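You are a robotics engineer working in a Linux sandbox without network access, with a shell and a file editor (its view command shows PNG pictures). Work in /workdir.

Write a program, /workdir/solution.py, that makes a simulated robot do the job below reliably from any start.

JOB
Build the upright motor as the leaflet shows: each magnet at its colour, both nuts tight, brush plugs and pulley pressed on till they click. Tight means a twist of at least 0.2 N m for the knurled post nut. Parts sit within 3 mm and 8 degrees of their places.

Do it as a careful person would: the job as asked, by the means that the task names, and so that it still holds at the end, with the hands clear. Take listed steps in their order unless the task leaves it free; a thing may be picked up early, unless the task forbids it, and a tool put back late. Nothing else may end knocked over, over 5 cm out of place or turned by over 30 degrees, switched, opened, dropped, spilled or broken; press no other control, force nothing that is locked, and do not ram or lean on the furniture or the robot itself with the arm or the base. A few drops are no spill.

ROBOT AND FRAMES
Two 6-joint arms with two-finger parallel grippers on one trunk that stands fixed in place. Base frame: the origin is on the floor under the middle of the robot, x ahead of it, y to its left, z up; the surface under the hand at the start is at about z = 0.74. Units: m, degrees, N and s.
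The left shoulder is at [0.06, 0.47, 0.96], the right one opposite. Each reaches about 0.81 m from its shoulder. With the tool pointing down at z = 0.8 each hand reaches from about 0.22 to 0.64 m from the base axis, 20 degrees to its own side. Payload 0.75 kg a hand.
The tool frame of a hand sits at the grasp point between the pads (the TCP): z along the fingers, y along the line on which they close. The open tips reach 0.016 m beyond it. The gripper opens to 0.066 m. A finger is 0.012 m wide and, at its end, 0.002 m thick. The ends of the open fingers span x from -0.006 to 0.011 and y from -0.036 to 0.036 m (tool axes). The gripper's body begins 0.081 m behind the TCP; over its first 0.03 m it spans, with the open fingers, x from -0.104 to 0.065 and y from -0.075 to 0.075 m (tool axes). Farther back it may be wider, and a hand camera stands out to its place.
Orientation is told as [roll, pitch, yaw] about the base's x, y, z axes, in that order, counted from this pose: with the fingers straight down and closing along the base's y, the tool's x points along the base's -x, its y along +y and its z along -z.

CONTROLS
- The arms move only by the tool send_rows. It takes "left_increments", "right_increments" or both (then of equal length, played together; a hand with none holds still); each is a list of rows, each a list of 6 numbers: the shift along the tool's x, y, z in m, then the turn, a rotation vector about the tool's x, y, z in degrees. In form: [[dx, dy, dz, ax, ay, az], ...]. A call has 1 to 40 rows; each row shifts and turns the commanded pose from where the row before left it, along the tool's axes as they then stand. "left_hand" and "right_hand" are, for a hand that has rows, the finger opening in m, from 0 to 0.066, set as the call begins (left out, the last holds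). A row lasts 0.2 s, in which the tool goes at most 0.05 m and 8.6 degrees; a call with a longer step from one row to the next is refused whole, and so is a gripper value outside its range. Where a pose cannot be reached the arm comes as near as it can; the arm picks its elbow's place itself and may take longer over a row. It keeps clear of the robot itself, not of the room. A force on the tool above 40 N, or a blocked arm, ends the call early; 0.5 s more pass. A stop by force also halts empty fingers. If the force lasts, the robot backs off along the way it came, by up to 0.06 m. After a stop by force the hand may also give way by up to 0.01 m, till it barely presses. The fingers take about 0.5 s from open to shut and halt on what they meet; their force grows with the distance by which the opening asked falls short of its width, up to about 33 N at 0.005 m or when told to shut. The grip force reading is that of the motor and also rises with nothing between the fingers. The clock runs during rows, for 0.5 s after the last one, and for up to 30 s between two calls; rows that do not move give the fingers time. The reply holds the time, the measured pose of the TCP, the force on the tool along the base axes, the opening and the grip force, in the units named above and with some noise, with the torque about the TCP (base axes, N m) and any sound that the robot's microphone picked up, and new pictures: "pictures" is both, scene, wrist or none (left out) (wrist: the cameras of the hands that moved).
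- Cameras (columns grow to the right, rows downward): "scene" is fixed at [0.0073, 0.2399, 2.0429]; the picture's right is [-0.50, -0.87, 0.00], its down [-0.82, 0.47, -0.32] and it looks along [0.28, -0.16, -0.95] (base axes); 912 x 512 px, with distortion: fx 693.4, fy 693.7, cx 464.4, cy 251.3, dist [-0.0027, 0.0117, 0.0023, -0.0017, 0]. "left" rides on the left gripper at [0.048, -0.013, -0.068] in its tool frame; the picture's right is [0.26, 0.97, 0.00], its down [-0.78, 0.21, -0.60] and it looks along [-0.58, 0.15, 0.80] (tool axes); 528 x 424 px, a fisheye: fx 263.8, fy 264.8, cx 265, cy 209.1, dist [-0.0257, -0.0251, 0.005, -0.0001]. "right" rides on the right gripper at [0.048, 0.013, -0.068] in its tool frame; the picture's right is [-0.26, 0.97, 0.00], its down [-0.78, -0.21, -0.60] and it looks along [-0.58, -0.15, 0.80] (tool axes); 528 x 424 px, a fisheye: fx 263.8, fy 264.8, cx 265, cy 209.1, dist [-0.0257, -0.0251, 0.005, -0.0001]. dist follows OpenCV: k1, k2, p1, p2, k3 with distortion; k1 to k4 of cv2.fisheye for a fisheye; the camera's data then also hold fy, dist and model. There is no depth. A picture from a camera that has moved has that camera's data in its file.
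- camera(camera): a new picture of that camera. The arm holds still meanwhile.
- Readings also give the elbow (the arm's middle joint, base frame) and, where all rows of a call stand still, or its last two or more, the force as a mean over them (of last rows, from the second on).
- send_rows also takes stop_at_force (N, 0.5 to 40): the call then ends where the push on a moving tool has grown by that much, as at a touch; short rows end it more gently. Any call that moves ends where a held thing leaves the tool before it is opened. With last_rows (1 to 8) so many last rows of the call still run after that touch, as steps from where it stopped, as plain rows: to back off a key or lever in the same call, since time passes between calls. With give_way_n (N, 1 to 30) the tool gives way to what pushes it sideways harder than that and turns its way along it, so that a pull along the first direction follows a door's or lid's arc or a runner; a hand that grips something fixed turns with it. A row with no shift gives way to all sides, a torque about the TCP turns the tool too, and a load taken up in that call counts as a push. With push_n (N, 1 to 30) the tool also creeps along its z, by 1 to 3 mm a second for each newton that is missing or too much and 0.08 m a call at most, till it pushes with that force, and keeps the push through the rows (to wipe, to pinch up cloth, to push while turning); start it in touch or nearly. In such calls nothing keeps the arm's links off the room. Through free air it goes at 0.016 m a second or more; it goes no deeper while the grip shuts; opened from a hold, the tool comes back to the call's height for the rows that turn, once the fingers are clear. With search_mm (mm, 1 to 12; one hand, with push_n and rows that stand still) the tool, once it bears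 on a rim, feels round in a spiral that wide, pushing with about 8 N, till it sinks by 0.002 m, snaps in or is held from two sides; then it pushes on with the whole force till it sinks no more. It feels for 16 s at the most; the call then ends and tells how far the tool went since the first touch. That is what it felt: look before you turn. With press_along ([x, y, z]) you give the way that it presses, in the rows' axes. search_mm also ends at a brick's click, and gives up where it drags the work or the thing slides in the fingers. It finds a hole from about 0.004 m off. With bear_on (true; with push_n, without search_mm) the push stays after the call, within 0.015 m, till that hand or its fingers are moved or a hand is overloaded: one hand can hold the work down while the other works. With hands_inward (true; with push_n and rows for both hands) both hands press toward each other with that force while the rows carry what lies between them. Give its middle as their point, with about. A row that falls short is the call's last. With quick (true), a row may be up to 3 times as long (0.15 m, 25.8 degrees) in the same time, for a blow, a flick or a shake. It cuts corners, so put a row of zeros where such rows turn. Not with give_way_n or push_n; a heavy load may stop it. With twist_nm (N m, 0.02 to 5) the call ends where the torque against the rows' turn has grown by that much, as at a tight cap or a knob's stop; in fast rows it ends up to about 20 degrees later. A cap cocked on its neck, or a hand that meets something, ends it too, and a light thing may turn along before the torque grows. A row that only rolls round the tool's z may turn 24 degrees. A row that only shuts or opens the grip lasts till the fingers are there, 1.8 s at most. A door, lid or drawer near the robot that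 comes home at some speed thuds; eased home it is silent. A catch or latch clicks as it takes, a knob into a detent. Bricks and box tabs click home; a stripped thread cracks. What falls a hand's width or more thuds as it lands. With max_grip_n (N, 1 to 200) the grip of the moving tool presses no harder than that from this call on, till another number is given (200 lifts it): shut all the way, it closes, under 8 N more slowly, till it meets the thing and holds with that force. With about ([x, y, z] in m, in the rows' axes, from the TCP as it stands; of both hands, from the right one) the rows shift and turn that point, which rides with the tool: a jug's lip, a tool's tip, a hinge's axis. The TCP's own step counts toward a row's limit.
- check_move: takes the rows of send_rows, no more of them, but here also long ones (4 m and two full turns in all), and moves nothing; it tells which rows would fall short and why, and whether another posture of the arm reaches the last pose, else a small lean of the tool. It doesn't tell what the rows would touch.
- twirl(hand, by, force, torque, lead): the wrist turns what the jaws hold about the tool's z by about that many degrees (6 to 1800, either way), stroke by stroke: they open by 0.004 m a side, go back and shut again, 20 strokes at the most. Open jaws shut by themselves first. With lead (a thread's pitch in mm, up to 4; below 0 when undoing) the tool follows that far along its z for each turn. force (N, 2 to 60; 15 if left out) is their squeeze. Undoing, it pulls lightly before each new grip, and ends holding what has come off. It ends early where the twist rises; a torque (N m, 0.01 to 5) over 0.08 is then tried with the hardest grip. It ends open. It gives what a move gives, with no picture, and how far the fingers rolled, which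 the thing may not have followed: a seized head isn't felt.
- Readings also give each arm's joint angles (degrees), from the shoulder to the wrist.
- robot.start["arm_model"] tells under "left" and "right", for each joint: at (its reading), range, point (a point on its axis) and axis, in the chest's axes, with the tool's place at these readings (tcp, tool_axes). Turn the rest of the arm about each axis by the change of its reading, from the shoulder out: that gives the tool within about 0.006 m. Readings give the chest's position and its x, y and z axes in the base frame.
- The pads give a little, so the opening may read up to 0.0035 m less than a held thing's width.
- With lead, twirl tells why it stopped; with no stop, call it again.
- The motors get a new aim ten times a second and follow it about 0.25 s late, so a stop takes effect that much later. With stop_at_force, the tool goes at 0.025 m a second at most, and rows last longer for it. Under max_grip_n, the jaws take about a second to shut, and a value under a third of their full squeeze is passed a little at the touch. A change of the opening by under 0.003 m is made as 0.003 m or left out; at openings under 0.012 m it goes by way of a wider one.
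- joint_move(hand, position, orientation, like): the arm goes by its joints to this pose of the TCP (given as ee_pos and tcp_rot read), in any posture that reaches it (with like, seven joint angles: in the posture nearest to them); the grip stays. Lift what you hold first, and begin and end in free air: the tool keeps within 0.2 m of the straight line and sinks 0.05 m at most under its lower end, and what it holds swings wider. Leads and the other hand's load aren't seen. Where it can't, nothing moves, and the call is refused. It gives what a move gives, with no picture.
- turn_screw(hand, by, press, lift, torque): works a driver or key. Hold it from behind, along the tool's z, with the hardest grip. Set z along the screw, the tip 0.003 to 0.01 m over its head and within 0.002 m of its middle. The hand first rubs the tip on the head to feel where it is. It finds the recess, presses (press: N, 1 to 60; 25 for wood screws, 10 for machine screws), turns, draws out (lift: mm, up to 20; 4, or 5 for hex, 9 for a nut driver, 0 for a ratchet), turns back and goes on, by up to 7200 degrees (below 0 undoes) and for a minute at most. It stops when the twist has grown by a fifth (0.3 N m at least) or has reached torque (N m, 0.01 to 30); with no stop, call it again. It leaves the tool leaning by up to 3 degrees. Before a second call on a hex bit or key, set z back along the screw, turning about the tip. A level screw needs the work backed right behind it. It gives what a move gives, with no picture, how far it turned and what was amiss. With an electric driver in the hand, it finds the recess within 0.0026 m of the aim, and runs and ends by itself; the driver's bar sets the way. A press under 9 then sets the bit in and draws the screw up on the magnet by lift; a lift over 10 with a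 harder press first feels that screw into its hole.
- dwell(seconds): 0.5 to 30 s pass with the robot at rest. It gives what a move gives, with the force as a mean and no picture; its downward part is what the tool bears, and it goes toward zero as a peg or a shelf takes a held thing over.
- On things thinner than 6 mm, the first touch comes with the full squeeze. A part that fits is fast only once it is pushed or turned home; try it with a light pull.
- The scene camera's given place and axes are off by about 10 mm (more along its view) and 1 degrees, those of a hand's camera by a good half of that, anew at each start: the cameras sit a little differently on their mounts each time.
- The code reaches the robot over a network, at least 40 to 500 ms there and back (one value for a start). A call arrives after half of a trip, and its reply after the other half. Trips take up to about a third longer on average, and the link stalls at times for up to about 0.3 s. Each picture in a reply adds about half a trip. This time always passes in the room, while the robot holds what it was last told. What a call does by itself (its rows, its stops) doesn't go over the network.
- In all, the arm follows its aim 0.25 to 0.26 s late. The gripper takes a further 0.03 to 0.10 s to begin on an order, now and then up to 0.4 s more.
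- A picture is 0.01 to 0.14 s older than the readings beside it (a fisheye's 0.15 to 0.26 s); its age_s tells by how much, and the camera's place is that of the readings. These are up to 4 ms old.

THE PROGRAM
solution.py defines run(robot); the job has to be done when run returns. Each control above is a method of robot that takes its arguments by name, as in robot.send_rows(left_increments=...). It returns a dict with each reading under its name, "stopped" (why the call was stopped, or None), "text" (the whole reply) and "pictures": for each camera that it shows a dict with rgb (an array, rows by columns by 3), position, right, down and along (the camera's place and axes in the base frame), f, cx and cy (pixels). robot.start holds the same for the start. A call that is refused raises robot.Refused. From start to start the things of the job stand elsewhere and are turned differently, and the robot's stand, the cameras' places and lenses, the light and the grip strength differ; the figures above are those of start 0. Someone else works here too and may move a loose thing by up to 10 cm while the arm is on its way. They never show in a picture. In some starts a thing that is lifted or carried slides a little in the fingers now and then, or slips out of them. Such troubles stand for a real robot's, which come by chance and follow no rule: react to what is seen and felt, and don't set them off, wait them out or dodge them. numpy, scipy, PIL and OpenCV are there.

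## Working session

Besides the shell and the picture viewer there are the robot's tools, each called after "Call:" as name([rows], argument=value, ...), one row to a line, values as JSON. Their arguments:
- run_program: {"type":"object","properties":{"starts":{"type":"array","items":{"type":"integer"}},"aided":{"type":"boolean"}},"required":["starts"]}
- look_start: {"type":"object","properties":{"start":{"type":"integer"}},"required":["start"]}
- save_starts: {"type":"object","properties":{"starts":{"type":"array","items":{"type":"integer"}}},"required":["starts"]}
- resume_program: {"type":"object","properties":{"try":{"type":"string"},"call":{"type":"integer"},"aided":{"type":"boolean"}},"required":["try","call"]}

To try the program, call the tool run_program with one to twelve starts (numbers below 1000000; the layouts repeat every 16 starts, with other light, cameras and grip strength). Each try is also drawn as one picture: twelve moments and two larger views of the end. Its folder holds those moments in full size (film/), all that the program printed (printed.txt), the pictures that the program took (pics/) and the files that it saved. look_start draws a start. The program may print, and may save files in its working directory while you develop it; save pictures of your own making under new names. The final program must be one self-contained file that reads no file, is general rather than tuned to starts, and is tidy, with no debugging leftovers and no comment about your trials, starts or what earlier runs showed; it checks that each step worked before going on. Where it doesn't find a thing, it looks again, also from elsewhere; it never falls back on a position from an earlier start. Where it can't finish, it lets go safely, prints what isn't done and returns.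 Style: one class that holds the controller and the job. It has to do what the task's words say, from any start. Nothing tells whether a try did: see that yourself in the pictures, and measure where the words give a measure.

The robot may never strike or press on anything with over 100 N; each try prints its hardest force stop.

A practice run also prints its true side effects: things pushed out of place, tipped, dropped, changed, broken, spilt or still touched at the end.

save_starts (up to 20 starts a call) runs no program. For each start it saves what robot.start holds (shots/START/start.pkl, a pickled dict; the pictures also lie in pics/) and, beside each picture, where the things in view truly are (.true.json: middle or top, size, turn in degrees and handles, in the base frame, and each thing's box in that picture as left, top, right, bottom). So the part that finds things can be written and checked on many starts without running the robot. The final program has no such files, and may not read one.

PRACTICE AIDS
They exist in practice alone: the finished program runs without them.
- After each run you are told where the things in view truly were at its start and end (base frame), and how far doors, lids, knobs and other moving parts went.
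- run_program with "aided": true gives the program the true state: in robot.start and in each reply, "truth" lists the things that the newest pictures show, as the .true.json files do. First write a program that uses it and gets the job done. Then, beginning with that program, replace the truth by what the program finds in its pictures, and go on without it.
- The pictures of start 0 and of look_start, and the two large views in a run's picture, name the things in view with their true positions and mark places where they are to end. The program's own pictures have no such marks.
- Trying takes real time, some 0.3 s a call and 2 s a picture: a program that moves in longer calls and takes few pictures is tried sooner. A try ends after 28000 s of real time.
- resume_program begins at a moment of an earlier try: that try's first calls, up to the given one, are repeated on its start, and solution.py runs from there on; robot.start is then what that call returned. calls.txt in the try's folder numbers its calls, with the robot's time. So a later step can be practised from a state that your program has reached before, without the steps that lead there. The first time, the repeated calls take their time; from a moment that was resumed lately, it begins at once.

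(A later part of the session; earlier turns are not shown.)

```bash
cd /workdir && cat runs/015_start0/debug.txt; ./show 015 ''
```

```text
25 pick sup 0.89 n 264 [ 0.34 -0.88 -1.82 -0.15  0.81 -0.  ]
28 pick sup 0.86 n 269 [0.06 0.09 1.01 0.21 0.18 0.  ]
29 at grasp [ 2.88 -0.28  1.69  0.29  0.48 -0.15]
30 shut 56.9 33.1
32 held sup 0.75 n 275 [-0.16 -0.17 -0.14 -0.21 -1.05  0.36]
36 held sup 0.90 n 274 [ 0.04 -0.   -0.02  0.48  0.07  0.05]
36 foot sup 0.74 n 469 [ 0.43 -0.35  0.82  0.07  0.1  -0.06]
37 held sup 0.90 n 274 [ 0.  0. -0.  0.  0.  0.]
37 foot sup 0.76 n 471 [-0.11 -0.26  0.23  0.06  0.02  0.02]
38 peck [0. 0.] [-0.37 -0.25 -4.18] [ 1.8 -1.3  0.5]
42 placed sup 0.91 n 192 [ 0.23 -0.   -2.22 -0.27  0.19 -0.  ]
44 pick sup 0.87 n 107 [-0.61  0.14  0.78 -0.05  0.36 -1.44]
47 pick sup 0.90 n 116 [-0.35 -0.04 -1.52 -0.12 -0.02  0.81]
48 at grasp [-0.23 -0.67 -1.44  0.22 -0.13  0.4 ]
49 shut 35.5 33.1
51 held sup 0.94 n 102 [-0.44 -0.02  0.58 -0.04  0.14 -0.73]
56 held sup 0.89 n 101 [ 0.33 -0.21 -0.85  0.08  0.22 -0.56]
56 foot sup 0.87 n 273 [-0.31  0.34 -0.82  0.12 -0.17  0.09]
58 held sup 0.87 n 101 [-0.08 -0.08  0.13 -0.15  0.09 -0.36]
58 foot sup 0.85 n 278 [ 0.09  0.05  0.16  0.03  0.03 -0.08]
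59 peck [0. 0.] [ 1.02 -0.35 -2.23] [ 0.4 -0.6  2.7]
63 placed sup 0.89 n 61 [-0.04  0.12  0.32  0.03  0.06  6.78]
65 pick sup 0.85 n 131 [ 1.42 -0.45 -1.37  0.03  0.12  0.17]
68 pick sup 0.79 n 149 [ 0.28  0.18 -0.25  0.03 -0.08  0.19]
69 at grasp [ 0.29  0.13 -0.28  0.18  0.18 -0.23]
70 shut 35.5 32.9
72 held sup 0.77 n 141 [ 0.17  0.25 -0.25 -0.4  -0.46 -0.03]
77 held sup 0.88 n 142 [-0.37  0.13  0.61  0.22  0.46 -0.15]
77 foot sup 0.77 n 395 [ 0.31 -0.22  0.36 -0.21  0.14  0.06]
78 held sup 0.87 n 142 [-0.02 -0.    0.04  0.05  0.06  0.19]
78 foot sup 0.77 n 393 [ 0.1   0.06 -0.06 -0.07 -0.04 -0.01]
79 peck [0. 0.] [-0.2  -0.02 -4.32] [ 1.4 -1.1  2.3]
83 placed sup 0.87 n 102 [ 0.85 -0.59 -0.02  0.07  0.   -1.59]
```

View /workdir/v/a.png

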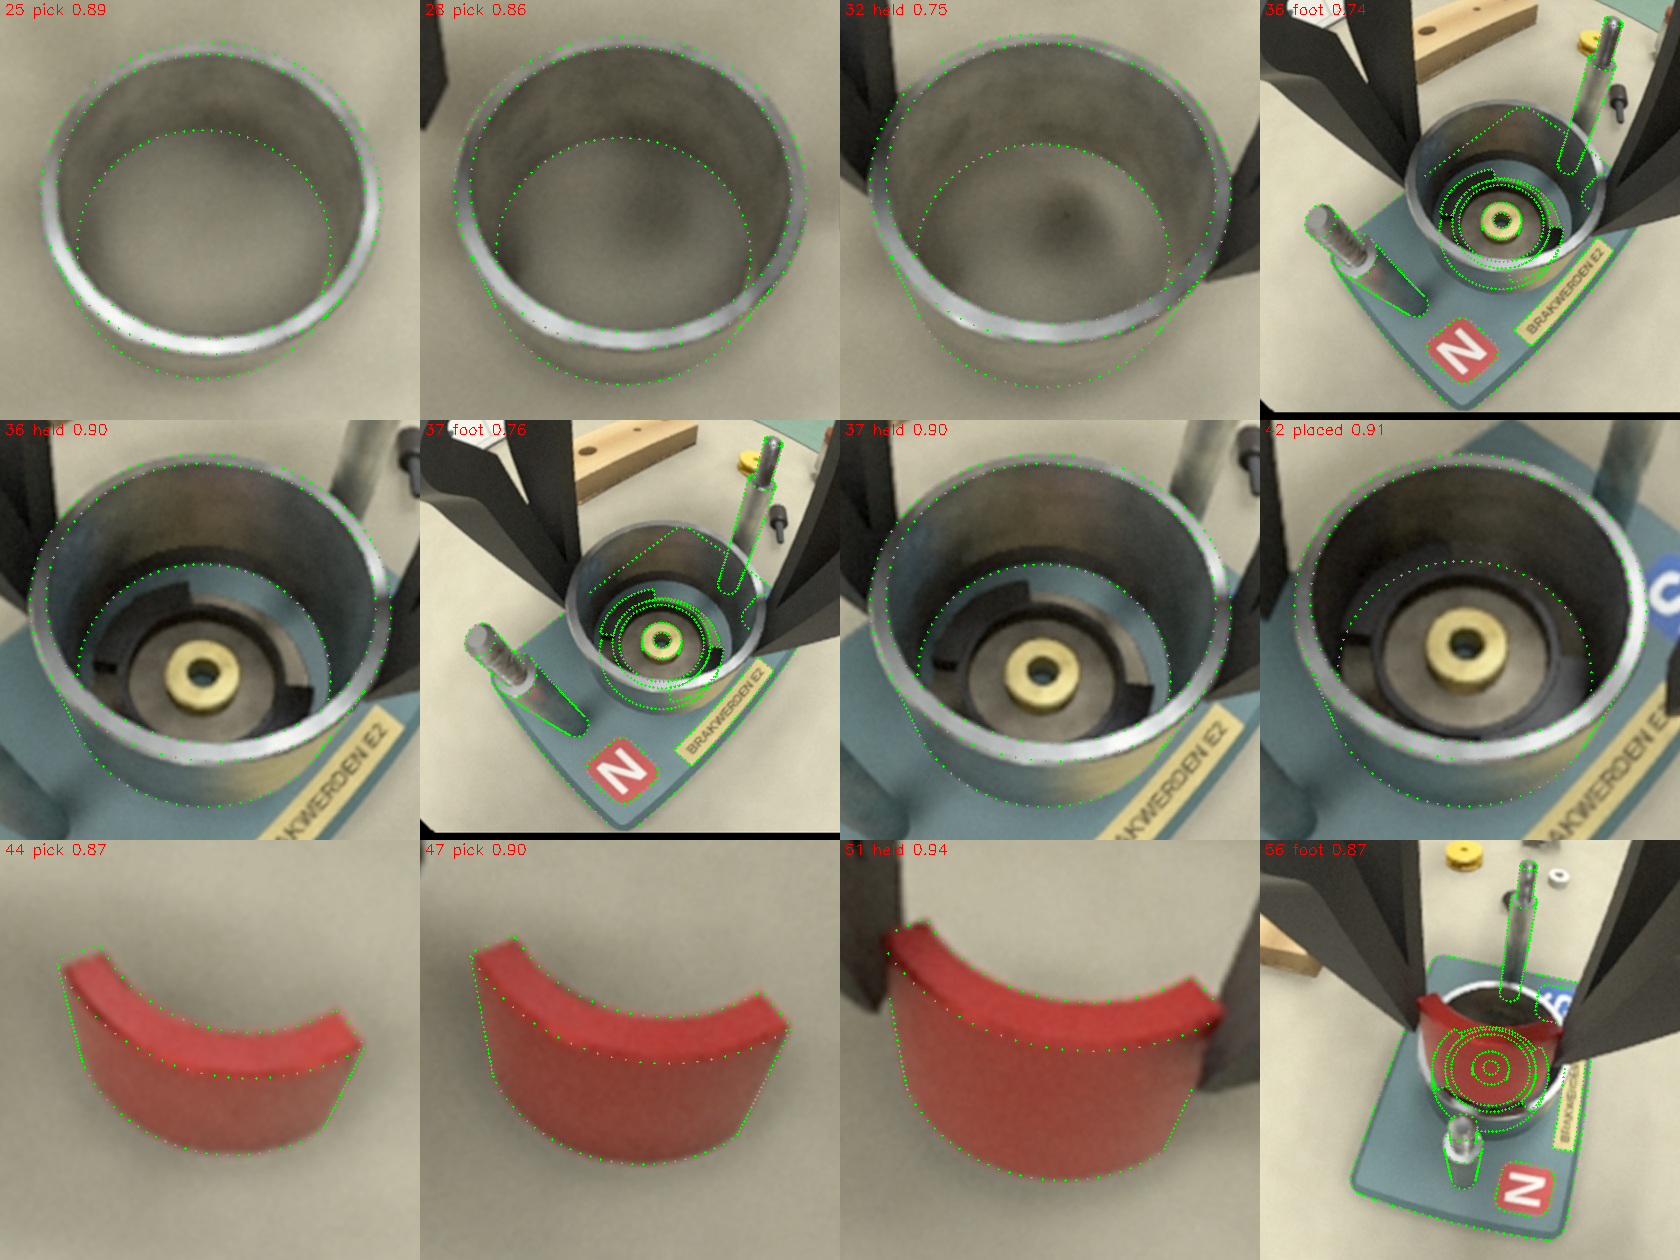

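```bash
cd /workdir && ls -la src dev && cat build py show && wc -l src/*.py
```

```text
dev:
total 100
drwxr-xr-x 3 agent agent  4096 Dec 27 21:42 .
drwxr-xr-x 9 agent agent  4096 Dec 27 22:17 ..
drwxr-xr-x 2 agent agent  4096 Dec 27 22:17 __pycache__
-rw-r--r-- 1 agent agent  1114 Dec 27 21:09 bot.py
-rw-r--r-- 1 agent agent  2719 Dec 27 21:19 geofit.py
-rw-r--r-- 1 agent agent  3259 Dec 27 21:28 kin.py
-rw-r--r-- 1 agent agent   882 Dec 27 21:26 models.py
-rw-r--r-- 1 agent agent  1413 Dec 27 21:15 mont.py
-rw-r--r-- 1 agent agent 46765 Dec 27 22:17 motor.py
-rw-r--r-- 1 agent agent  1201 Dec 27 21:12 plot.py
-rw-r--r-- 1 agent agent  3567 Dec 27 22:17 rig.py
-rw-r--r-- 1 agent agent 11339 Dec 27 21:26 vis.py

src:
total 64
drwxr-xr-x 2 agent agent  4096 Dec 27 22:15 .
drwxr-xr-x 9 agent agent  4096 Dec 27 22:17 ..
-rw-r--r-- 1 agent agent  3496 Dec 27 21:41 a_geometry.py
-rw-r--r-- 1 agent agent  8693 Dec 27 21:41 b_shapes.py
-rw-r--r-- 1 agent agent 10422 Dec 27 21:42 c_vision.py
-rw-r--r-- 1 agent agent  2307 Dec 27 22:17 d_parts.py
-rw-r--r-- 1 agent agent 21847 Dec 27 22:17 e_control.py
#!/bin/bash
cd /workdir; cat src/[a-z]_*.py > dev/motor.py
#!/bin/bash
export PYTHONPATH=$PYTHONPATH:/workdir/dev
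export OMP_NUM_THREADS=1 OPENBLAS_NUM_THREADS=1
exec python3 "$@"
#!/usr/bin/env python3
"""show RUN pattern... : montage of dbg pictures into v/a.png"""
import sys,glob,cv2,numpy as np
run=glob.glob(f'/workdir/runs/{sys.argv[1]}*')[0]; fs=[f for p in sys.argv[2:] for f in sorted(glob.glob(f'{run}/dbg/*{p}*'))] if not sys.argv[2].startswith('p:') else [f for p in sys.argv[2:] for f in sorted(glob.glob(f'{run}/pics/{p[2:]}*.png'))]
ims=[cv2.imread(f) if '/dbg/' in f else cv2.rotate(cv2.imread(f),cv2.ROTATE_180) for f in fs[:12]]; c=min(len(ims),4 if ims[0].shape[1]<500 else 3)
while len(ims)%c: ims.append(ims[0]*0)
cv2.imwrite('/workdir/v/a.png',np.vstack([np.hstack(ims[i:i+c]) for i in range(0,len(ims),c)]))
  101 src/a_geometry.py
  171 src/b_shapes.py
  193 src/c_vision.py
   42 src/d_parts.py
  406 src/e_control.py
  913 total
```

```bash
cd /workdir && cat src/a_geometry.py src/b_shapes.py
```

```text
"""Builds the upright motor. Lengths are in mm and angles in degrees; poses are 4 x 4 matrices."""
from types import SimpleNamespace as Record

import cv2
import numpy as np
from scipy.optimize import least_squares
from scipy.spatial import ConvexHull
from scipy.spatial.transform import Rotation

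# ------------------------------------------------------------------ poses and arm kinematics

UPPER_ARM, ELBOW_BEND = np.hypot(300, 60), np.degrees(np.arctan2(60, 300))
FOREARM, WRIST_TO_TCP = 300.0, 199.7
POINTING_DOWN = np.diag([-1.0, 1, -1, 1])


def shift(x=0.0, y=0.0, z=0.0):
    pose = np.eye(4)
    pose[:3, 3] = x, y, z
    return pose


def turn(axis, angle):
    i, j = {'x': (1, 2), 'y': (2, 0), 'z': (0, 1)}[axis]
    pose = np.eye(4)
    pose[i, i] = pose[j, j] = np.cos(np.radians(angle))
    pose[j, i] = np.sin(np.radians(angle))
    pose[i, j] = -pose[j, i]
    return pose


def from_six(six):
    """Pose from a shift and a rotation vector."""
    pose = shift(*six[:3])
    pose[:3, :3] = cv2.Rodrigues(np.radians(np.asarray(six[3:], float)))[0]
    return pose


def to_six(pose):
    return np.r_[pose[:3, 3], Rotation.from_matrix(pose[:3, :3]).as_rotvec(degrees=True)]


def invert(pose):
    result = np.eye(4)
    result[:3, :3] = pose[:3, :3].T
    result[:3, 3] = -pose[:3, 3] @ pose[:3, :3]
    return result


def apply(pose, points):
    return np.asarray(points, float) @ pose[:3, :3].T + pose[:3, 3]


def blend(a, b, share):
    """The pose that lies a share of the straight way from a to b."""
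    return a @ from_six(share * to_six(invert(a) @ b))


def length(vectors):
    return np.linalg.norm(vectors, axis=-1)


def heading(vector):
    return np.degrees(np.arctan2(vector[1], vector[0]))


def wrap(angle):
    return (angle + 180) % 360 - 180


def tilt(pose):
    return np.degrees(np.arccos(np.clip(pose[2, 2], -1, 1)))


def lattice(spans, steps):
    axes = [np.arange(-(span // step), span // step + 1) * step for span, step in zip(spans, steps)]
    return np.stack([a.ravel() for a in np.meshgrid(*axes, indexing='ij')], 1)


def forward(shoulder, q):
    """Tool pose for the joint angles waist, shoulder, elbow, forearm roll, wrist pitch, wrist roll."""
    return (shift(*shoulder) @ turn('z', q[0]) @ turn('y', q[1]) @ shift(60, 0, 300) @ turn('y', q[2] - 90)
            @ shift(FOREARM) @ turn('x', q[3]) @ turn('y', q[4]) @ turn('x', q[5]) @ shift(WRIST_TO_TCP)
            @ turn('y', 90))


def joints(shoulder, tool):
    """Joint angles for one tool pose or an array of them; out of reach the elbow comes out straight."""
    wrist = tool[..., :3, 3] - WRIST_TO_TCP * tool[..., :3, 2] - shoulder
    waist = np.arctan2(wrist[..., 1], wrist[..., 0])
    bend = np.arccos(np.clip((length(wrist) ** 2 - UPPER_ARM ** 2 - FOREARM ** 2) / (2 * UPPER_ARM * FOREARM), -1, 1))
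    rise = (np.arctan2(wrist[..., 2], length(wrist[..., :2]))
            + np.arctan2(FOREARM * np.sin(bend), UPPER_ARM + FOREARM * np.cos(bend)))
    c, s, cd, sd = np.cos(waist), np.sin(waist), np.cos(bend - rise), np.sin(bend - rise)
    forearm = np.stack([np.stack(row, -1) for row in ((c * cd, s * cd, -sd), (-s, c, 0 * c), (c * sd, s * sd, cd))], -2)
    w = forearm @ tool[..., :3, :3]
    q = np.degrees(np.stack([waist, np.pi / 2 - rise, bend, np.arctan2(w[..., 1, 2], -w[..., 2, 2]),
                             np.arccos(np.clip(w[..., 0, 2], -1, 1)), np.arctan2(w[..., 0, 1], -w[..., 0, 0])], -1))
    return q + [0, -ELBOW_BEND, ELBOW_BEND, 0, 0, 0]


# ------------------------------------------------------------------ shapes
# A body is a list of solids. Edges are rows of point, tangent and weight.

def arc_edge(at, radius, z, step, start=0, end=360):
    count = max(int(np.radians(end - start) * round(radius) / step), 3 if end - start < 360 else 14)
    a = np.radians(start + (end - start) * (np.arange(count) + 0.5) / count)
    return np.c_[at[0] + radius * np.cos(a), at[1] + radius * np.sin(a), z + 0 * a, -np.sin(a), np.cos(a), 0 * a]


def line_edge(a, b, step):
    a, way = np.array(a, float), np.subtract(b, a)
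    count = max(int(round(length(way)) / step), 1)
    return np.c_[a + np.outer((np.arange(count) + 0.5) / count, way), np.tile(way / (length(way) + 1e-9), (count, 1))]


def polar(radius, angle):
    return radius * np.array([np.cos(np.radians(angle)), np.sin(np.radians(angle))])


def prism(radius, low, high, at=(0, 0), half=None, bore=0, holes=(), arc=None, edges='top bottom sides',
          step=1.5, weight=1.0):
    """An upright cylinder, tube or piece of a tube; with half, a box whose corners have that radius."""
    at = np.array(at, float)
    core = np.zeros(2) if half is None else np.subtract(half, radius)
    start, end = arc or (0, 360)
    if half is None:
        corners = [(at, start, end)]
    else:
        corners = [(at + core * np.sign(polar(1, a + 45)), a, a + 90) for a in (0, 90, 180, 270)]

    def rim(z, with_holes):
        parts = [arc_edge(centre, radius, z, step, a, b) for centre, a, b in corners if radius > 1]
        if half is not None:
            parts += [line_edge([*(corners[i - 1][0] + polar(radius, a)), z], [*(centre + polar(radius, a)), z], step)
                      for i, (centre, a, _) in enumerate(corners)]
        if bore and (with_holes or bore > 10):
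            parts.append(arc_edge(at, bore, z, step, start, end))
        parts += [line_edge([*(at + polar(bore, a)), z], [*(at + polar(radius, a)), z], step) for a in arc or ()]
        return parts + [arc_edge((x, y), r, z, 1.2) for x, y, r in holes if with_holes]

    lines = [np.zeros((0, 6))]
    lines += rim(high, True) if 'top' in edges else []
    lines += rim(low, 'hole' in edges) if 'bottom' in edges else []
    if 'sides' in edges:
        lines += [line_edge([*(at + polar(r, a)), low], [*(at + polar(r, a)), high], step)
                  for a in arc or () for r in (bore, radius)]
    lines = np.vstack(lines)
    skin = np.vstack(rim(0, False))[::max(round(2.5 / step), 1), :3]
    skin = np.vstack([skin + [0, 0, z] for z in np.linspace(low, high, int((high - low) / 4) + 2)])
    solid = Record(planes=None, radius=radius, low=low, high=high, at=at, core=core, bore=bore, holes=holes, arc=arc,
                   corners=corners if 'sides' in edges else [], step=step, weight=weight,
                   lines=np.c_[lines, np.full(len(lines), weight)])
    lid = lattice(core + radius, (5, 5))
    lid = lid[within(solid, lid, 0)] + at
    solid.skin = np.vstack([skin, np.c_[lid, np.full(len(lid), high)]])
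    return solid


def convex(vertices, lines=()):
    lines = np.vstack([np.zeros((0, 6)), *lines])
    return Record(planes=np.unique(ConvexHull(vertices).equations.round(6), axis=0), skin=np.array(vertices, float),
                  corners=[], lines=np.c_[lines, np.ones(len(lines))])


def within(solid, points, pad):
    """Which points, given from a prism's axis, lie in its cross-section."""
    inside = length(np.maximum(np.abs(points) - solid.core, 0)) < solid.radius + pad
    if solid.bore:
        inside &= length(points) > solid.bore - pad
    for x, y, r in solid.holes:
        inside &= length(points + solid.at - (x, y)) > r - pad
    if solid.arc:
        off = wrap(np.degrees(np.arctan2(points[..., 1], points[..., 0])) - sum(solid.arc) / 2)
        inside &= np.abs(off) < (solid.arc[1] - solid.arc[0]) / 2 + np.degrees(pad / solid.radius)
    return inside


def outline(body, eye):
    """A body's edges, with the outlines that its round sides have from the eye."""
    found = []
    for solid in body:
        found.append(solid.lines)
        for centre, start, end in solid.corners:
            way = eye[:2] - centre
            if length(way) > 1.05 * solid.radius:
                for side in (1, -1):
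                    angle = heading(way) + side * np.degrees(np.arccos(solid.radius / length(way)))
                    if (angle - start) % 360 <= end - start:
                        point = centre + polar(solid.radius, angle)
                        line = line_edge([*point, solid.low], [*point, solid.high], solid.step)
                        found.append(np.c_[line, np.full(len(line), solid.weight)])
    return np.vstack(found)


def hidden(body, points, eye, pad=-0.15):
    """Which points have a solid of the body between them and the eye."""
    result = np.zeros(len(points), bool)
    way = eye - points
    rise, run = np.where(np.abs(way[:, 2]) < 1e-6, 1e-6, way[:, 2]), length(way[:, :2]) ** 2 + 1e-9
    for solid in body:
        if solid.planes is not None:
            rate = way @ solid.planes[:, :3].T
            t = (pad - points @ solid.planes[:, :3].T - solid.planes[:, 3]) / np.where(np.abs(rate) < 1e-9, 1e-9, rate)
            result |= np.where(rate < 0, t, 0).max(1).clip(0) < np.where(rate >= 0, t, 1).min(1).clip(None, 1)
        elif solid.high - solid.low > 0.35:
            origin = points[:, :2] - solid.at
            b = (origin * way[:, :2]).sum(1)
            square = b * b - run * (length(origin) ** 2 - (length(solid.core) + solid.radius + pad) ** 2)
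            root = np.sqrt(np.maximum(square, 0))
            low, high = (solid.low - pad - points[:, 2]) / rise, (solid.high + pad - points[:, 2]) / rise
            enter = np.maximum(np.maximum((-b - root) / run, np.minimum(low, high)), 0)
            leave = np.minimum(np.minimum((-b + root) / run, np.maximum(low, high)), 1)
            i = np.flatnonzero((square > 0) & (leave > enter) & ~result)
            if len(i):
                t = enter[i, None] + (leave - enter)[i, None] * np.linspace(0.01, 0.99, 14)
                result[i] = within(solid, origin[i, None] + t[..., None] * way[i, None, :2], pad).any(1)
    return result


def skin_of(body):
    return np.vstack([solid.skin for solid in body])


def finger(side):
    """One finger, with its inner face at y = 0."""
    def mirrored(points):
        return np.array(points, float) * [1, side, 1]

    a, b, c, d, e = mirrored([(-1.53, -0.06, 16), (8.13, -0.06, 16), (8.13, 2.22, 16), (-23.55, 6.09, -44),
                              (16.12, 19.55, -24)])
    lines = [line_edge(a + (b - a) * 0.12, b + (a - b) * 0.12, 0.85), line_edge(a + (d - a) * 0.02, d, 1.55),
             line_edge(c + (e - c) * 0.03, e, 1.4)]
    blade = [(x, y, 16) for x in (-1.53, 8.13) for y in (-0.06, 2.22)]
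    blade += [(x, y, -64) for x in (-30.9, 24.1) for y in (8.1, 36.9)]
    root = [(x, y, z) for x, z in ((17.5, -36), (25.5, -41), (31.5, -46), (33.5, -56), (31.5, -70), (0, -80),
                                   (-34.5, -80), (-28.5, -58)) for y in (7, 9 - z / 2)]
    return [convex(mirrored(blade), lines), convex(mirrored(root))]


FINGERS = {side: finger(side) for side in (1, -1)}


def fingers(opening):
    body = []
    for side, solids in FINGERS.items():
        offset = np.array([0, side * opening / 2, 0])
        for solid in solids:
            planes = solid.planes.copy()
            planes[:, 3] -= planes[:, :3] @ offset
            body.append(Record(planes=planes, skin=solid.skin + offset, corners=[],
                               lines=solid.lines + [*offset, 0, 0, 0, 0]))
    return body


HOUSING = convex([(x, y, z) for x in (-104, 65) for y in (-75, 75) for z in (-81, -111)]
                 + [(x, y, -170) for x in (-115, 50) for y in (-50, 50)])

PLATE_TOP, POST_Y, POST_TOP, STUD_TOP = 14.0, 46.0, 74.5, 92.0
FOOT_FACE = [prism(7, 5, 10, half=(45.1, 65.1), step=3, weight=0.4),
             prism(0, 14, 14.1, at=(-37.05, 0), half=(4.7, 26.2), edges='top', step=2),
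             prism(25.1, 14, 14.4, edges='top'),
             *[prism(5.9, 14, 14.1, at=(-25.05, y), half=(10.9, 10.9), edges='top', step=2) for y in (45.4, -45.4)]]
FOOT = [*FOOT_FACE,
        prism(7, 9, 13.9, half=(42, 62), edges='', step=3),
        prism(7.6, 14.4, 23.5, bore=3.2, edges='top sides'),
        prism(19, 14.4, 22.6, bore=16.45, edges='top', weight=0.5),
        *[prism(24.4, 14.4, 22.6, bore=19, arc=(a - 38, a + 38), edges='top', weight=0.5) for a in (0, 180)],
        *[prism(4.84, 14, POST_TOP, at=(0, y), step=2) for y in (POST_Y, -POST_Y)],
        *[prism(2.96, POST_TOP, 90.8, at=(0, y), edges='top sides') for y in (POST_Y, -POST_Y)]]
```

```bash
cd /workdir && cat src/c_vision.py src/d_parts.py
```

```text
# ------------------------------------------------------------------ vision

def make_view(picture, camera, obstacles=()):
    """A hand camera's picture, its pose, and the (body, pose) pairs that stand in front of it."""
    smooth = cv2.GaussianBlur(picture['rgb'].astype(np.float32), (0, 0), 0.6)
    return Record(lens=picture, smooth=smooth, camera=camera, obstacles=list(obstacles), maps={})


def project(view, points):
    lens, p = view.lens, apply(invert(view.camera), points)
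    k, off_axis = lens['dist'], length(p[..., :2]) + 1e-12
    angle = np.minimum(np.arctan2(off_axis, p[..., 2]), 1.3)
    a = angle * angle
    scale = angle * (1 + a * (k[0] + a * (k[1] + a * (k[2] + a * k[3])))) / off_axis
    return np.stack([lens['f'] * p[..., 0] * scale + lens['cx'], lens['fy'] * p[..., 1] * scale + lens['cy']], -1)


def in_picture(view, pixels, margin=4):
    rows, columns = view.smooth.shape[:2]
    u, v = pixels[..., 0], pixels[..., 1]
    return ((u > margin) & (v > margin) & (u < columns - 1 - margin) & (v < rows - 1 - margin)
            & (np.hypot(u - view.lens['cx'], v - view.lens['cy']) < view.lens['f'] - 4 - margin))


def in_sight(view, points, others=(), pad=0.4):
    seen = in_picture(view, project(view, points))
    for body, pose in [*view.obstacles, *others]:
        back = invert(pose)
        seen[seen] = ~hidden(body, apply(back, points[seen]), apply(back, view.camera[:3, 3]), pad)
    return seen


def colours_at(view, pixels):
    grid = pixels.reshape(len(pixels), -1, 2).astype(np.float32)
    found = cv2.remap(view.smooth, grid[..., 0], grid[..., 1], cv2.INTER_LINEAR, borderMode=cv2.BORDER_REPLICATE)
    return found.reshape(*pixels.shape[:-1], 3)


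def visible_edges(view, body, pose, others=()):
    """Points on the edges in sight, their pixels, their normals in the picture and their weights."""
    eye = apply(invert(pose), view.camera[:3, 3])
    edges = outline(body, eye)
    edges = edges[~hidden(body, edges[:, :3], eye)]
    edges = edges[in_sight(view, apply(pose, edges[:, :3]), others)]
    points = apply(pose, edges[:, :3])
    pixels = project(view, points)
    along = (project(view, points + 0.05 * edges[:, 3:6] @ pose[:3, :3].T) - pixels) / 0.05
    scale = length(along) + 1e-9
    return points, pixels, along[:, ::-1] * [1, -1] / scale[:, None], edges[:, 6] * np.minimum(scale / 1.5, 1)


def nearest_edges(view, pixels, normals, reach):
    """Distance along each normal to the best edge in the picture, and that edge's strength."""
    steps = np.arange(-reach - 1.5, reach + 1.51, 0.5)
    across = pixels[:, None] + steps[None, :, None] * normals[:, None]
    profile = sum(colours_at(view, across + k * (normals[:, ::-1] * [-1, 1])[:, None]) for k in (-1, 0, 1)) / 3
    slope, steps = length(profile[:, 4:] - profile[:, :-4]) / 2, steps[2:-2]
    middle = slope[:, 1:-1]
    peak = (middle >= slope[:, :-2]) & (middle > slope[:, 2:]) & (middle > 3)
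    merit = np.where(peak, np.minimum(middle, 30) ** 0.7 * np.exp(-0.5 * (steps[1:-1] / (0.7 * reach)) ** 2), 0)
    i, k = np.arange(len(pixels)), merit.argmax(1) + 1
    a, b, c = slope[i, k - 1], slope[i, k], slope[i, k + 1]
    distance = steps[k] + np.clip(0.25 * (a - c) / np.minimum(a - 2 * b + c, -1e-6), -0.25, 0.25)
    return distance, np.where(merit.max(1) > 0, b, 0)


def edge_maps(view, blur):
    """Edge strength in eight directions, blurred by so many pixels."""
    if not view.maps:
        gx, gy = (cv2.Sobel(view.smooth, cv2.CV_32F, *order, scale=1 / 8) for order in ((1, 0), (0, 1)))
        xx, yy, xy = (gx * gx).sum(2), (gy * gy).sum(2), (gx * gy).sum(2)
        strength = np.sqrt(xx + yy)
        strength = np.clip((strength - 1.5) / (strength + 6), 0, 1)
        view.maps[0] = [(strength * (np.maximum(((xx - yy) * c + 2 * xy * s) / (xx + yy + 1e-6), 0) ** 2 - 0.2))
                        for c, s in (polar(1, 45 * k).astype(np.float32) for k in range(8))]
    if blur not in view.maps:
        view.maps[blur] = np.stack([cv2.GaussianBlur(m, (0, 0), blur) for m in view.maps[0]])
    return view.maps[blur]


def search(views, body, poses, shifts, blur, others=(), samples=100):
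    """Score and pose of the best match among all the poses under all the shifts."""
    best = -1, poses[0]
    for pose in poses:
        total, count = np.zeros(len(shifts)), 0
        for view in views:
            found = visible_edges(view, body, pose, others)
            if len(found[0]) > 5:
                stride = -(-len(found[0]) // samples)
                points, _, normals, weights = (a[::stride] for a in found)
                way = np.round(np.arctan2(normals[:, 1], normals[:, 0]) * 8 / np.pi).astype(int) % 8
                pixels = project(view, points + shifts[:, None])
                inside = in_picture(view, pixels)
                u, v = np.moveaxis(np.where(inside[..., None], pixels + 0.5, 0).astype(int), -1, 0)
                total += (edge_maps(view, blur)[way, v, u] * inside) @ weights * stride
                count += weights.sum() * stride
        if count and total.max() / (count + 5) > best[0]:
            best = total.max() / (count + 5), shift(*shifts[total.argmax()]) @ pose
    return best


def fit(views, body, pose, spread, others=(), frame=None, prior=None, reaches=(4, 3, 2, 2)):
    """Fits a body's edges to the pictures. Spread is how far it may lie from the prior, along and about the frame.

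    The result tells the pose, the share of the edges that were found there, and the weight of those in sight.
    """
    prior = pose if prior is None else prior
    frame = prior if frame is None else frame
    back, stiffness = invert(frame), 1 / np.square(spread, dtype=float)
    state = to_six(back @ pose @ invert(prior) @ frame)
    result = Record(pose=pose, support=0.0, seen=0.0)
    for reach in reaches:
        rows = [np.zeros((0, 9))]
        for view in views:
            points, pixels, normals, weights = visible_edges(view, body, result.pose, others)
            if len(points):
                gain = np.stack([((project(view, points + 0.05 * axis) - pixels) * normals).sum(1) / 0.05
                                 for axis in frame[:3, :3].T], 1)
                rows.append(np.c_[gain, np.radians(np.cross(apply(back, points) - state[:3], gain)),
                                  np.transpose(nearest_edges(view, pixels, normals, reach)), weights])
        rows = np.vstack(rows)
        if len(rows) < 6:
            return Record(pose=result.pose, support=0.0, seen=0.0)
        gain, (distance, strength, weights) = rows[:, :6], rows[:, 6:].T
        step = np.zeros(6)
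        for scale in reach / np.arange(1, 5):
            trust = weights * np.minimum(strength, 16) / 16 / (1 + ((distance - gain @ step) / scale) ** 2)
            step = np.linalg.solve(gain.T @ (gain * trust[:, None]) + np.diag(stiffness),
                                   gain.T @ (trust * distance) - stiffness * state)
        state = to_six(shift(*(state[:3] + step[:3])) @ from_six([0, 0, 0, *step[3:]]) @ from_six([0, 0, 0, *state[3:]]))
        matched = (strength > 4) & (np.abs(distance - gain @ step) < 1)
        result = Record(pose=frame @ from_six(state) @ back @ prior, support=weights @ matched / weights.sum(),
                        seen=weights.sum())
    return result


def table_map(view, corner, size, cell, height):
    """The picture laid onto a level plane: log colours by cell, and which cells are in sight."""
    x, y = np.meshgrid(*(corner[i] + cell * np.arange(size[i]) for i in (0, 1)), indexing='ij')
    points = np.stack([x, y, np.full(x.shape, height)], -1)
    seen = in_sight(view, points.reshape(-1, 3), pad=1.5).reshape(x.shape)
    return np.log(colours_at(view, project(view, points)) + 6), seen


def foot_pattern(yaw, cell):
    """The foot from above, in log colours against the table."""
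    span = int(84 / cell)
    x, y, _ = np.moveaxis(apply(turn('z', -yaw), cell * lattice((span, span, 0), (1, 1, 1))), -1, 0)
    pattern = np.ones((len(x), 3))
    pattern[(abs(x) < 45) & (abs(y) < 65)] = 0.4, 0.63, 0.77
    pattern[np.hypot(x, y) < 25] = 0.35
    pattern[np.hypot(x + 25, y - 45) < 12] = 1.1, 0.42, 0.5
    pattern[np.hypot(x + 25, y + 45) < 12] = 0.35, 0.55, 1.3
    pattern[(abs(x + 37) < 5) & (abs(y) < 26)] = 0.95, 0.85, 0.5
    return np.log(pattern).reshape(2 * span + 1, 2 * span + 1, 3)


def spot_foot(view, table):
    """Finds the foot anywhere on the table, in a picture whose pose may be some degrees off."""
    def hue_first(image):
        return (image - 0.7 * image.mean(-1, keepdims=True)).astype(np.float32)

    corner, cell = np.array([120.0, -450.0]), 3.0
    image, seen = table_map(view, corner, (220, 300), cell, table + PLATE_TOP)
    image[~seen] = np.median(image[seen], 0)
    guesses = []
    for yaw in range(0, 360, 10):
        pattern = hue_first(foot_pattern(yaw, cell))
        match = cv2.matchTemplate(hue_first(image), pattern, cv2.TM_CCOEFF_NORMED)
        at = np.unravel_index(match.argmax(), match.shape)
        guesses.append((match.max(), shift(*(corner + cell * np.add(at, len(pattern) // 2)), table) @ turn('z', yaw)))
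    guess = max(guesses, key=lambda found: found[0])[1]
    sight = (guess[:3, 3] - view.camera[:3, 3]) / length(guess[:3, 3] - view.camera[:3, 3])
    shifts = (lattice((7, 7, 0), (1.4, 1.4, 1))[None] + np.outer(np.arange(-24, 25, 6), sight)[:, None]).reshape(-1, 3)
    poses = [guess @ from_six([0, 0, 0, *angles]) for angles in lattice((4, 4, 6), (4, 4, 3))]
    pose = search([view], FOOT, poses, shifts, 1.5, samples=70)[1]
    return refit_foot(view, pose, FOOT, 5)


def refit_foot(view, pose, body, doubt, others=()):
    """Fits the foot from a pose that is off by about so many mm."""
    pose = search([view], body, [pose], lattice((doubt,) * 3, (doubt / 5,) * 3), 1.2, others)[1]
    return fit([view], body, pose, [doubt] * 3 + [doubt / 2] * 3, others, reaches=(4, 3, 3, 2, 2))


def locate_camera(picture, nominal, opening):
    """The camera's true pose on the tool, from where the fingers appear in its picture."""
    view, body = make_view(picture, np.eye(4)), fingers(opening)
    pose = search([view], body, [invert(nominal)], lattice((18,) * 3, (1.2,) * 3), 2.0, samples=70)[1]
    found = fit([view], body, pose, [10] * 3 + [1.5] * 3, frame=np.eye(4), prior=invert(nominal), reaches=(6, 4, 3, 2, 2))
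    return Record(pose=invert(found.pose), support=found.support)


# ------------------------------------------------------------------ the parts
# A part's frame has its origin under its middle and z upward as it sits in the motor.

ALL_ROUND, TWO_WAYS = range(0, 360, 15), (0, 180)


def kind(body, width, hold, spins=ALL_ROUND, bearings=(0,), **more):
    """Width and hold: the span and the point that the fingertips take. Spins: turns about z that change nothing."""
    return Record(body=body, skin=skin_of(body), width=width, hold=np.array(hold, float), spins=spins,
                  bearings=bearings, **more)


KINDS = {
    'ring': kind([prism(29, 0, 32, bore=26.4, step=2)], 58, (0, 0, 20)),
    'magnet': kind([prism(25.4, 0, 39, bore=19.8, arc=(-47.5, 47.5))], 37.4, (17.2, 0, 32), (0,), TWO_WAYS),
    'armature': kind([prism(3, 0, 10, edges=''), prism(17.7, 10, 42, edges='bottom sides'), prism(17.5, 47, 52),
                      prism(3, 52, 83, edges='top sides'), prism(2.4, 83, 98, edges='top sides')], 35, (0, 0, 46)),
    'collar': kind([prism(7.5, 0, 8, bore=3.6, step=1)], 15, (0, 0, 3)),
    'bridge': kind([prism(8, 0, 8, half=(58, 14), step=2,
                          holes=[(0, 0, 3.5), (14.5, 0, 3), (-14.5, 0, 3), (POST_Y, 0, 3.6), (-POST_Y, 0, 3.6)])],
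                   28, (0, 0, 3), TWO_WAYS),
    'nut': kind([prism(6, 0, 3, edges=''), prism(12.3, 3, 13, bore=3.2, step=1)], 24.6, (0, 0, 5)),
    'plug': kind([prism(2.6, 0, 17, step=1), prism(6.5, 17, 31, step=1)], 13, (0, 0, 24)),
    'pulley': kind([prism(14, 0, 1.8, step=1.2), prism(11, 1.8, 10.2, edges=''), prism(14, 10.2, 12, bore=2.8, step=1.2)],
                   28, (0, 0, 3)),
    'block': kind([prism(0, 0, 22, half=(25, 62), step=3, holes=[(0, 33, 5.5), (0, -13.5, 3.2), (0, -46, 3.2)])],
                  50, (0, 0, 11), (0,)),
}
FINGERTIP = np.array([3.3, 0, 16])


def grip_on(part_kind, bearing, lean):
    """The tool's pose in the part's frame; lean is counted from the part's axis."""
    return shift(*part_kind.hold) @ turn('z', bearing) @ turn('y', -lean) @ POINTING_DOWN @ shift(*-FINGERTIP)


def clearance(body, pose, cloud):
    """About how far a body of convex solids stays from a cloud of points."""
    local = apply(invert(pose), cloud)
    return min(float((local @ solid.planes[:, :3].T + solid.planes[:, 3]).max(1).min()) for solid in body)
```

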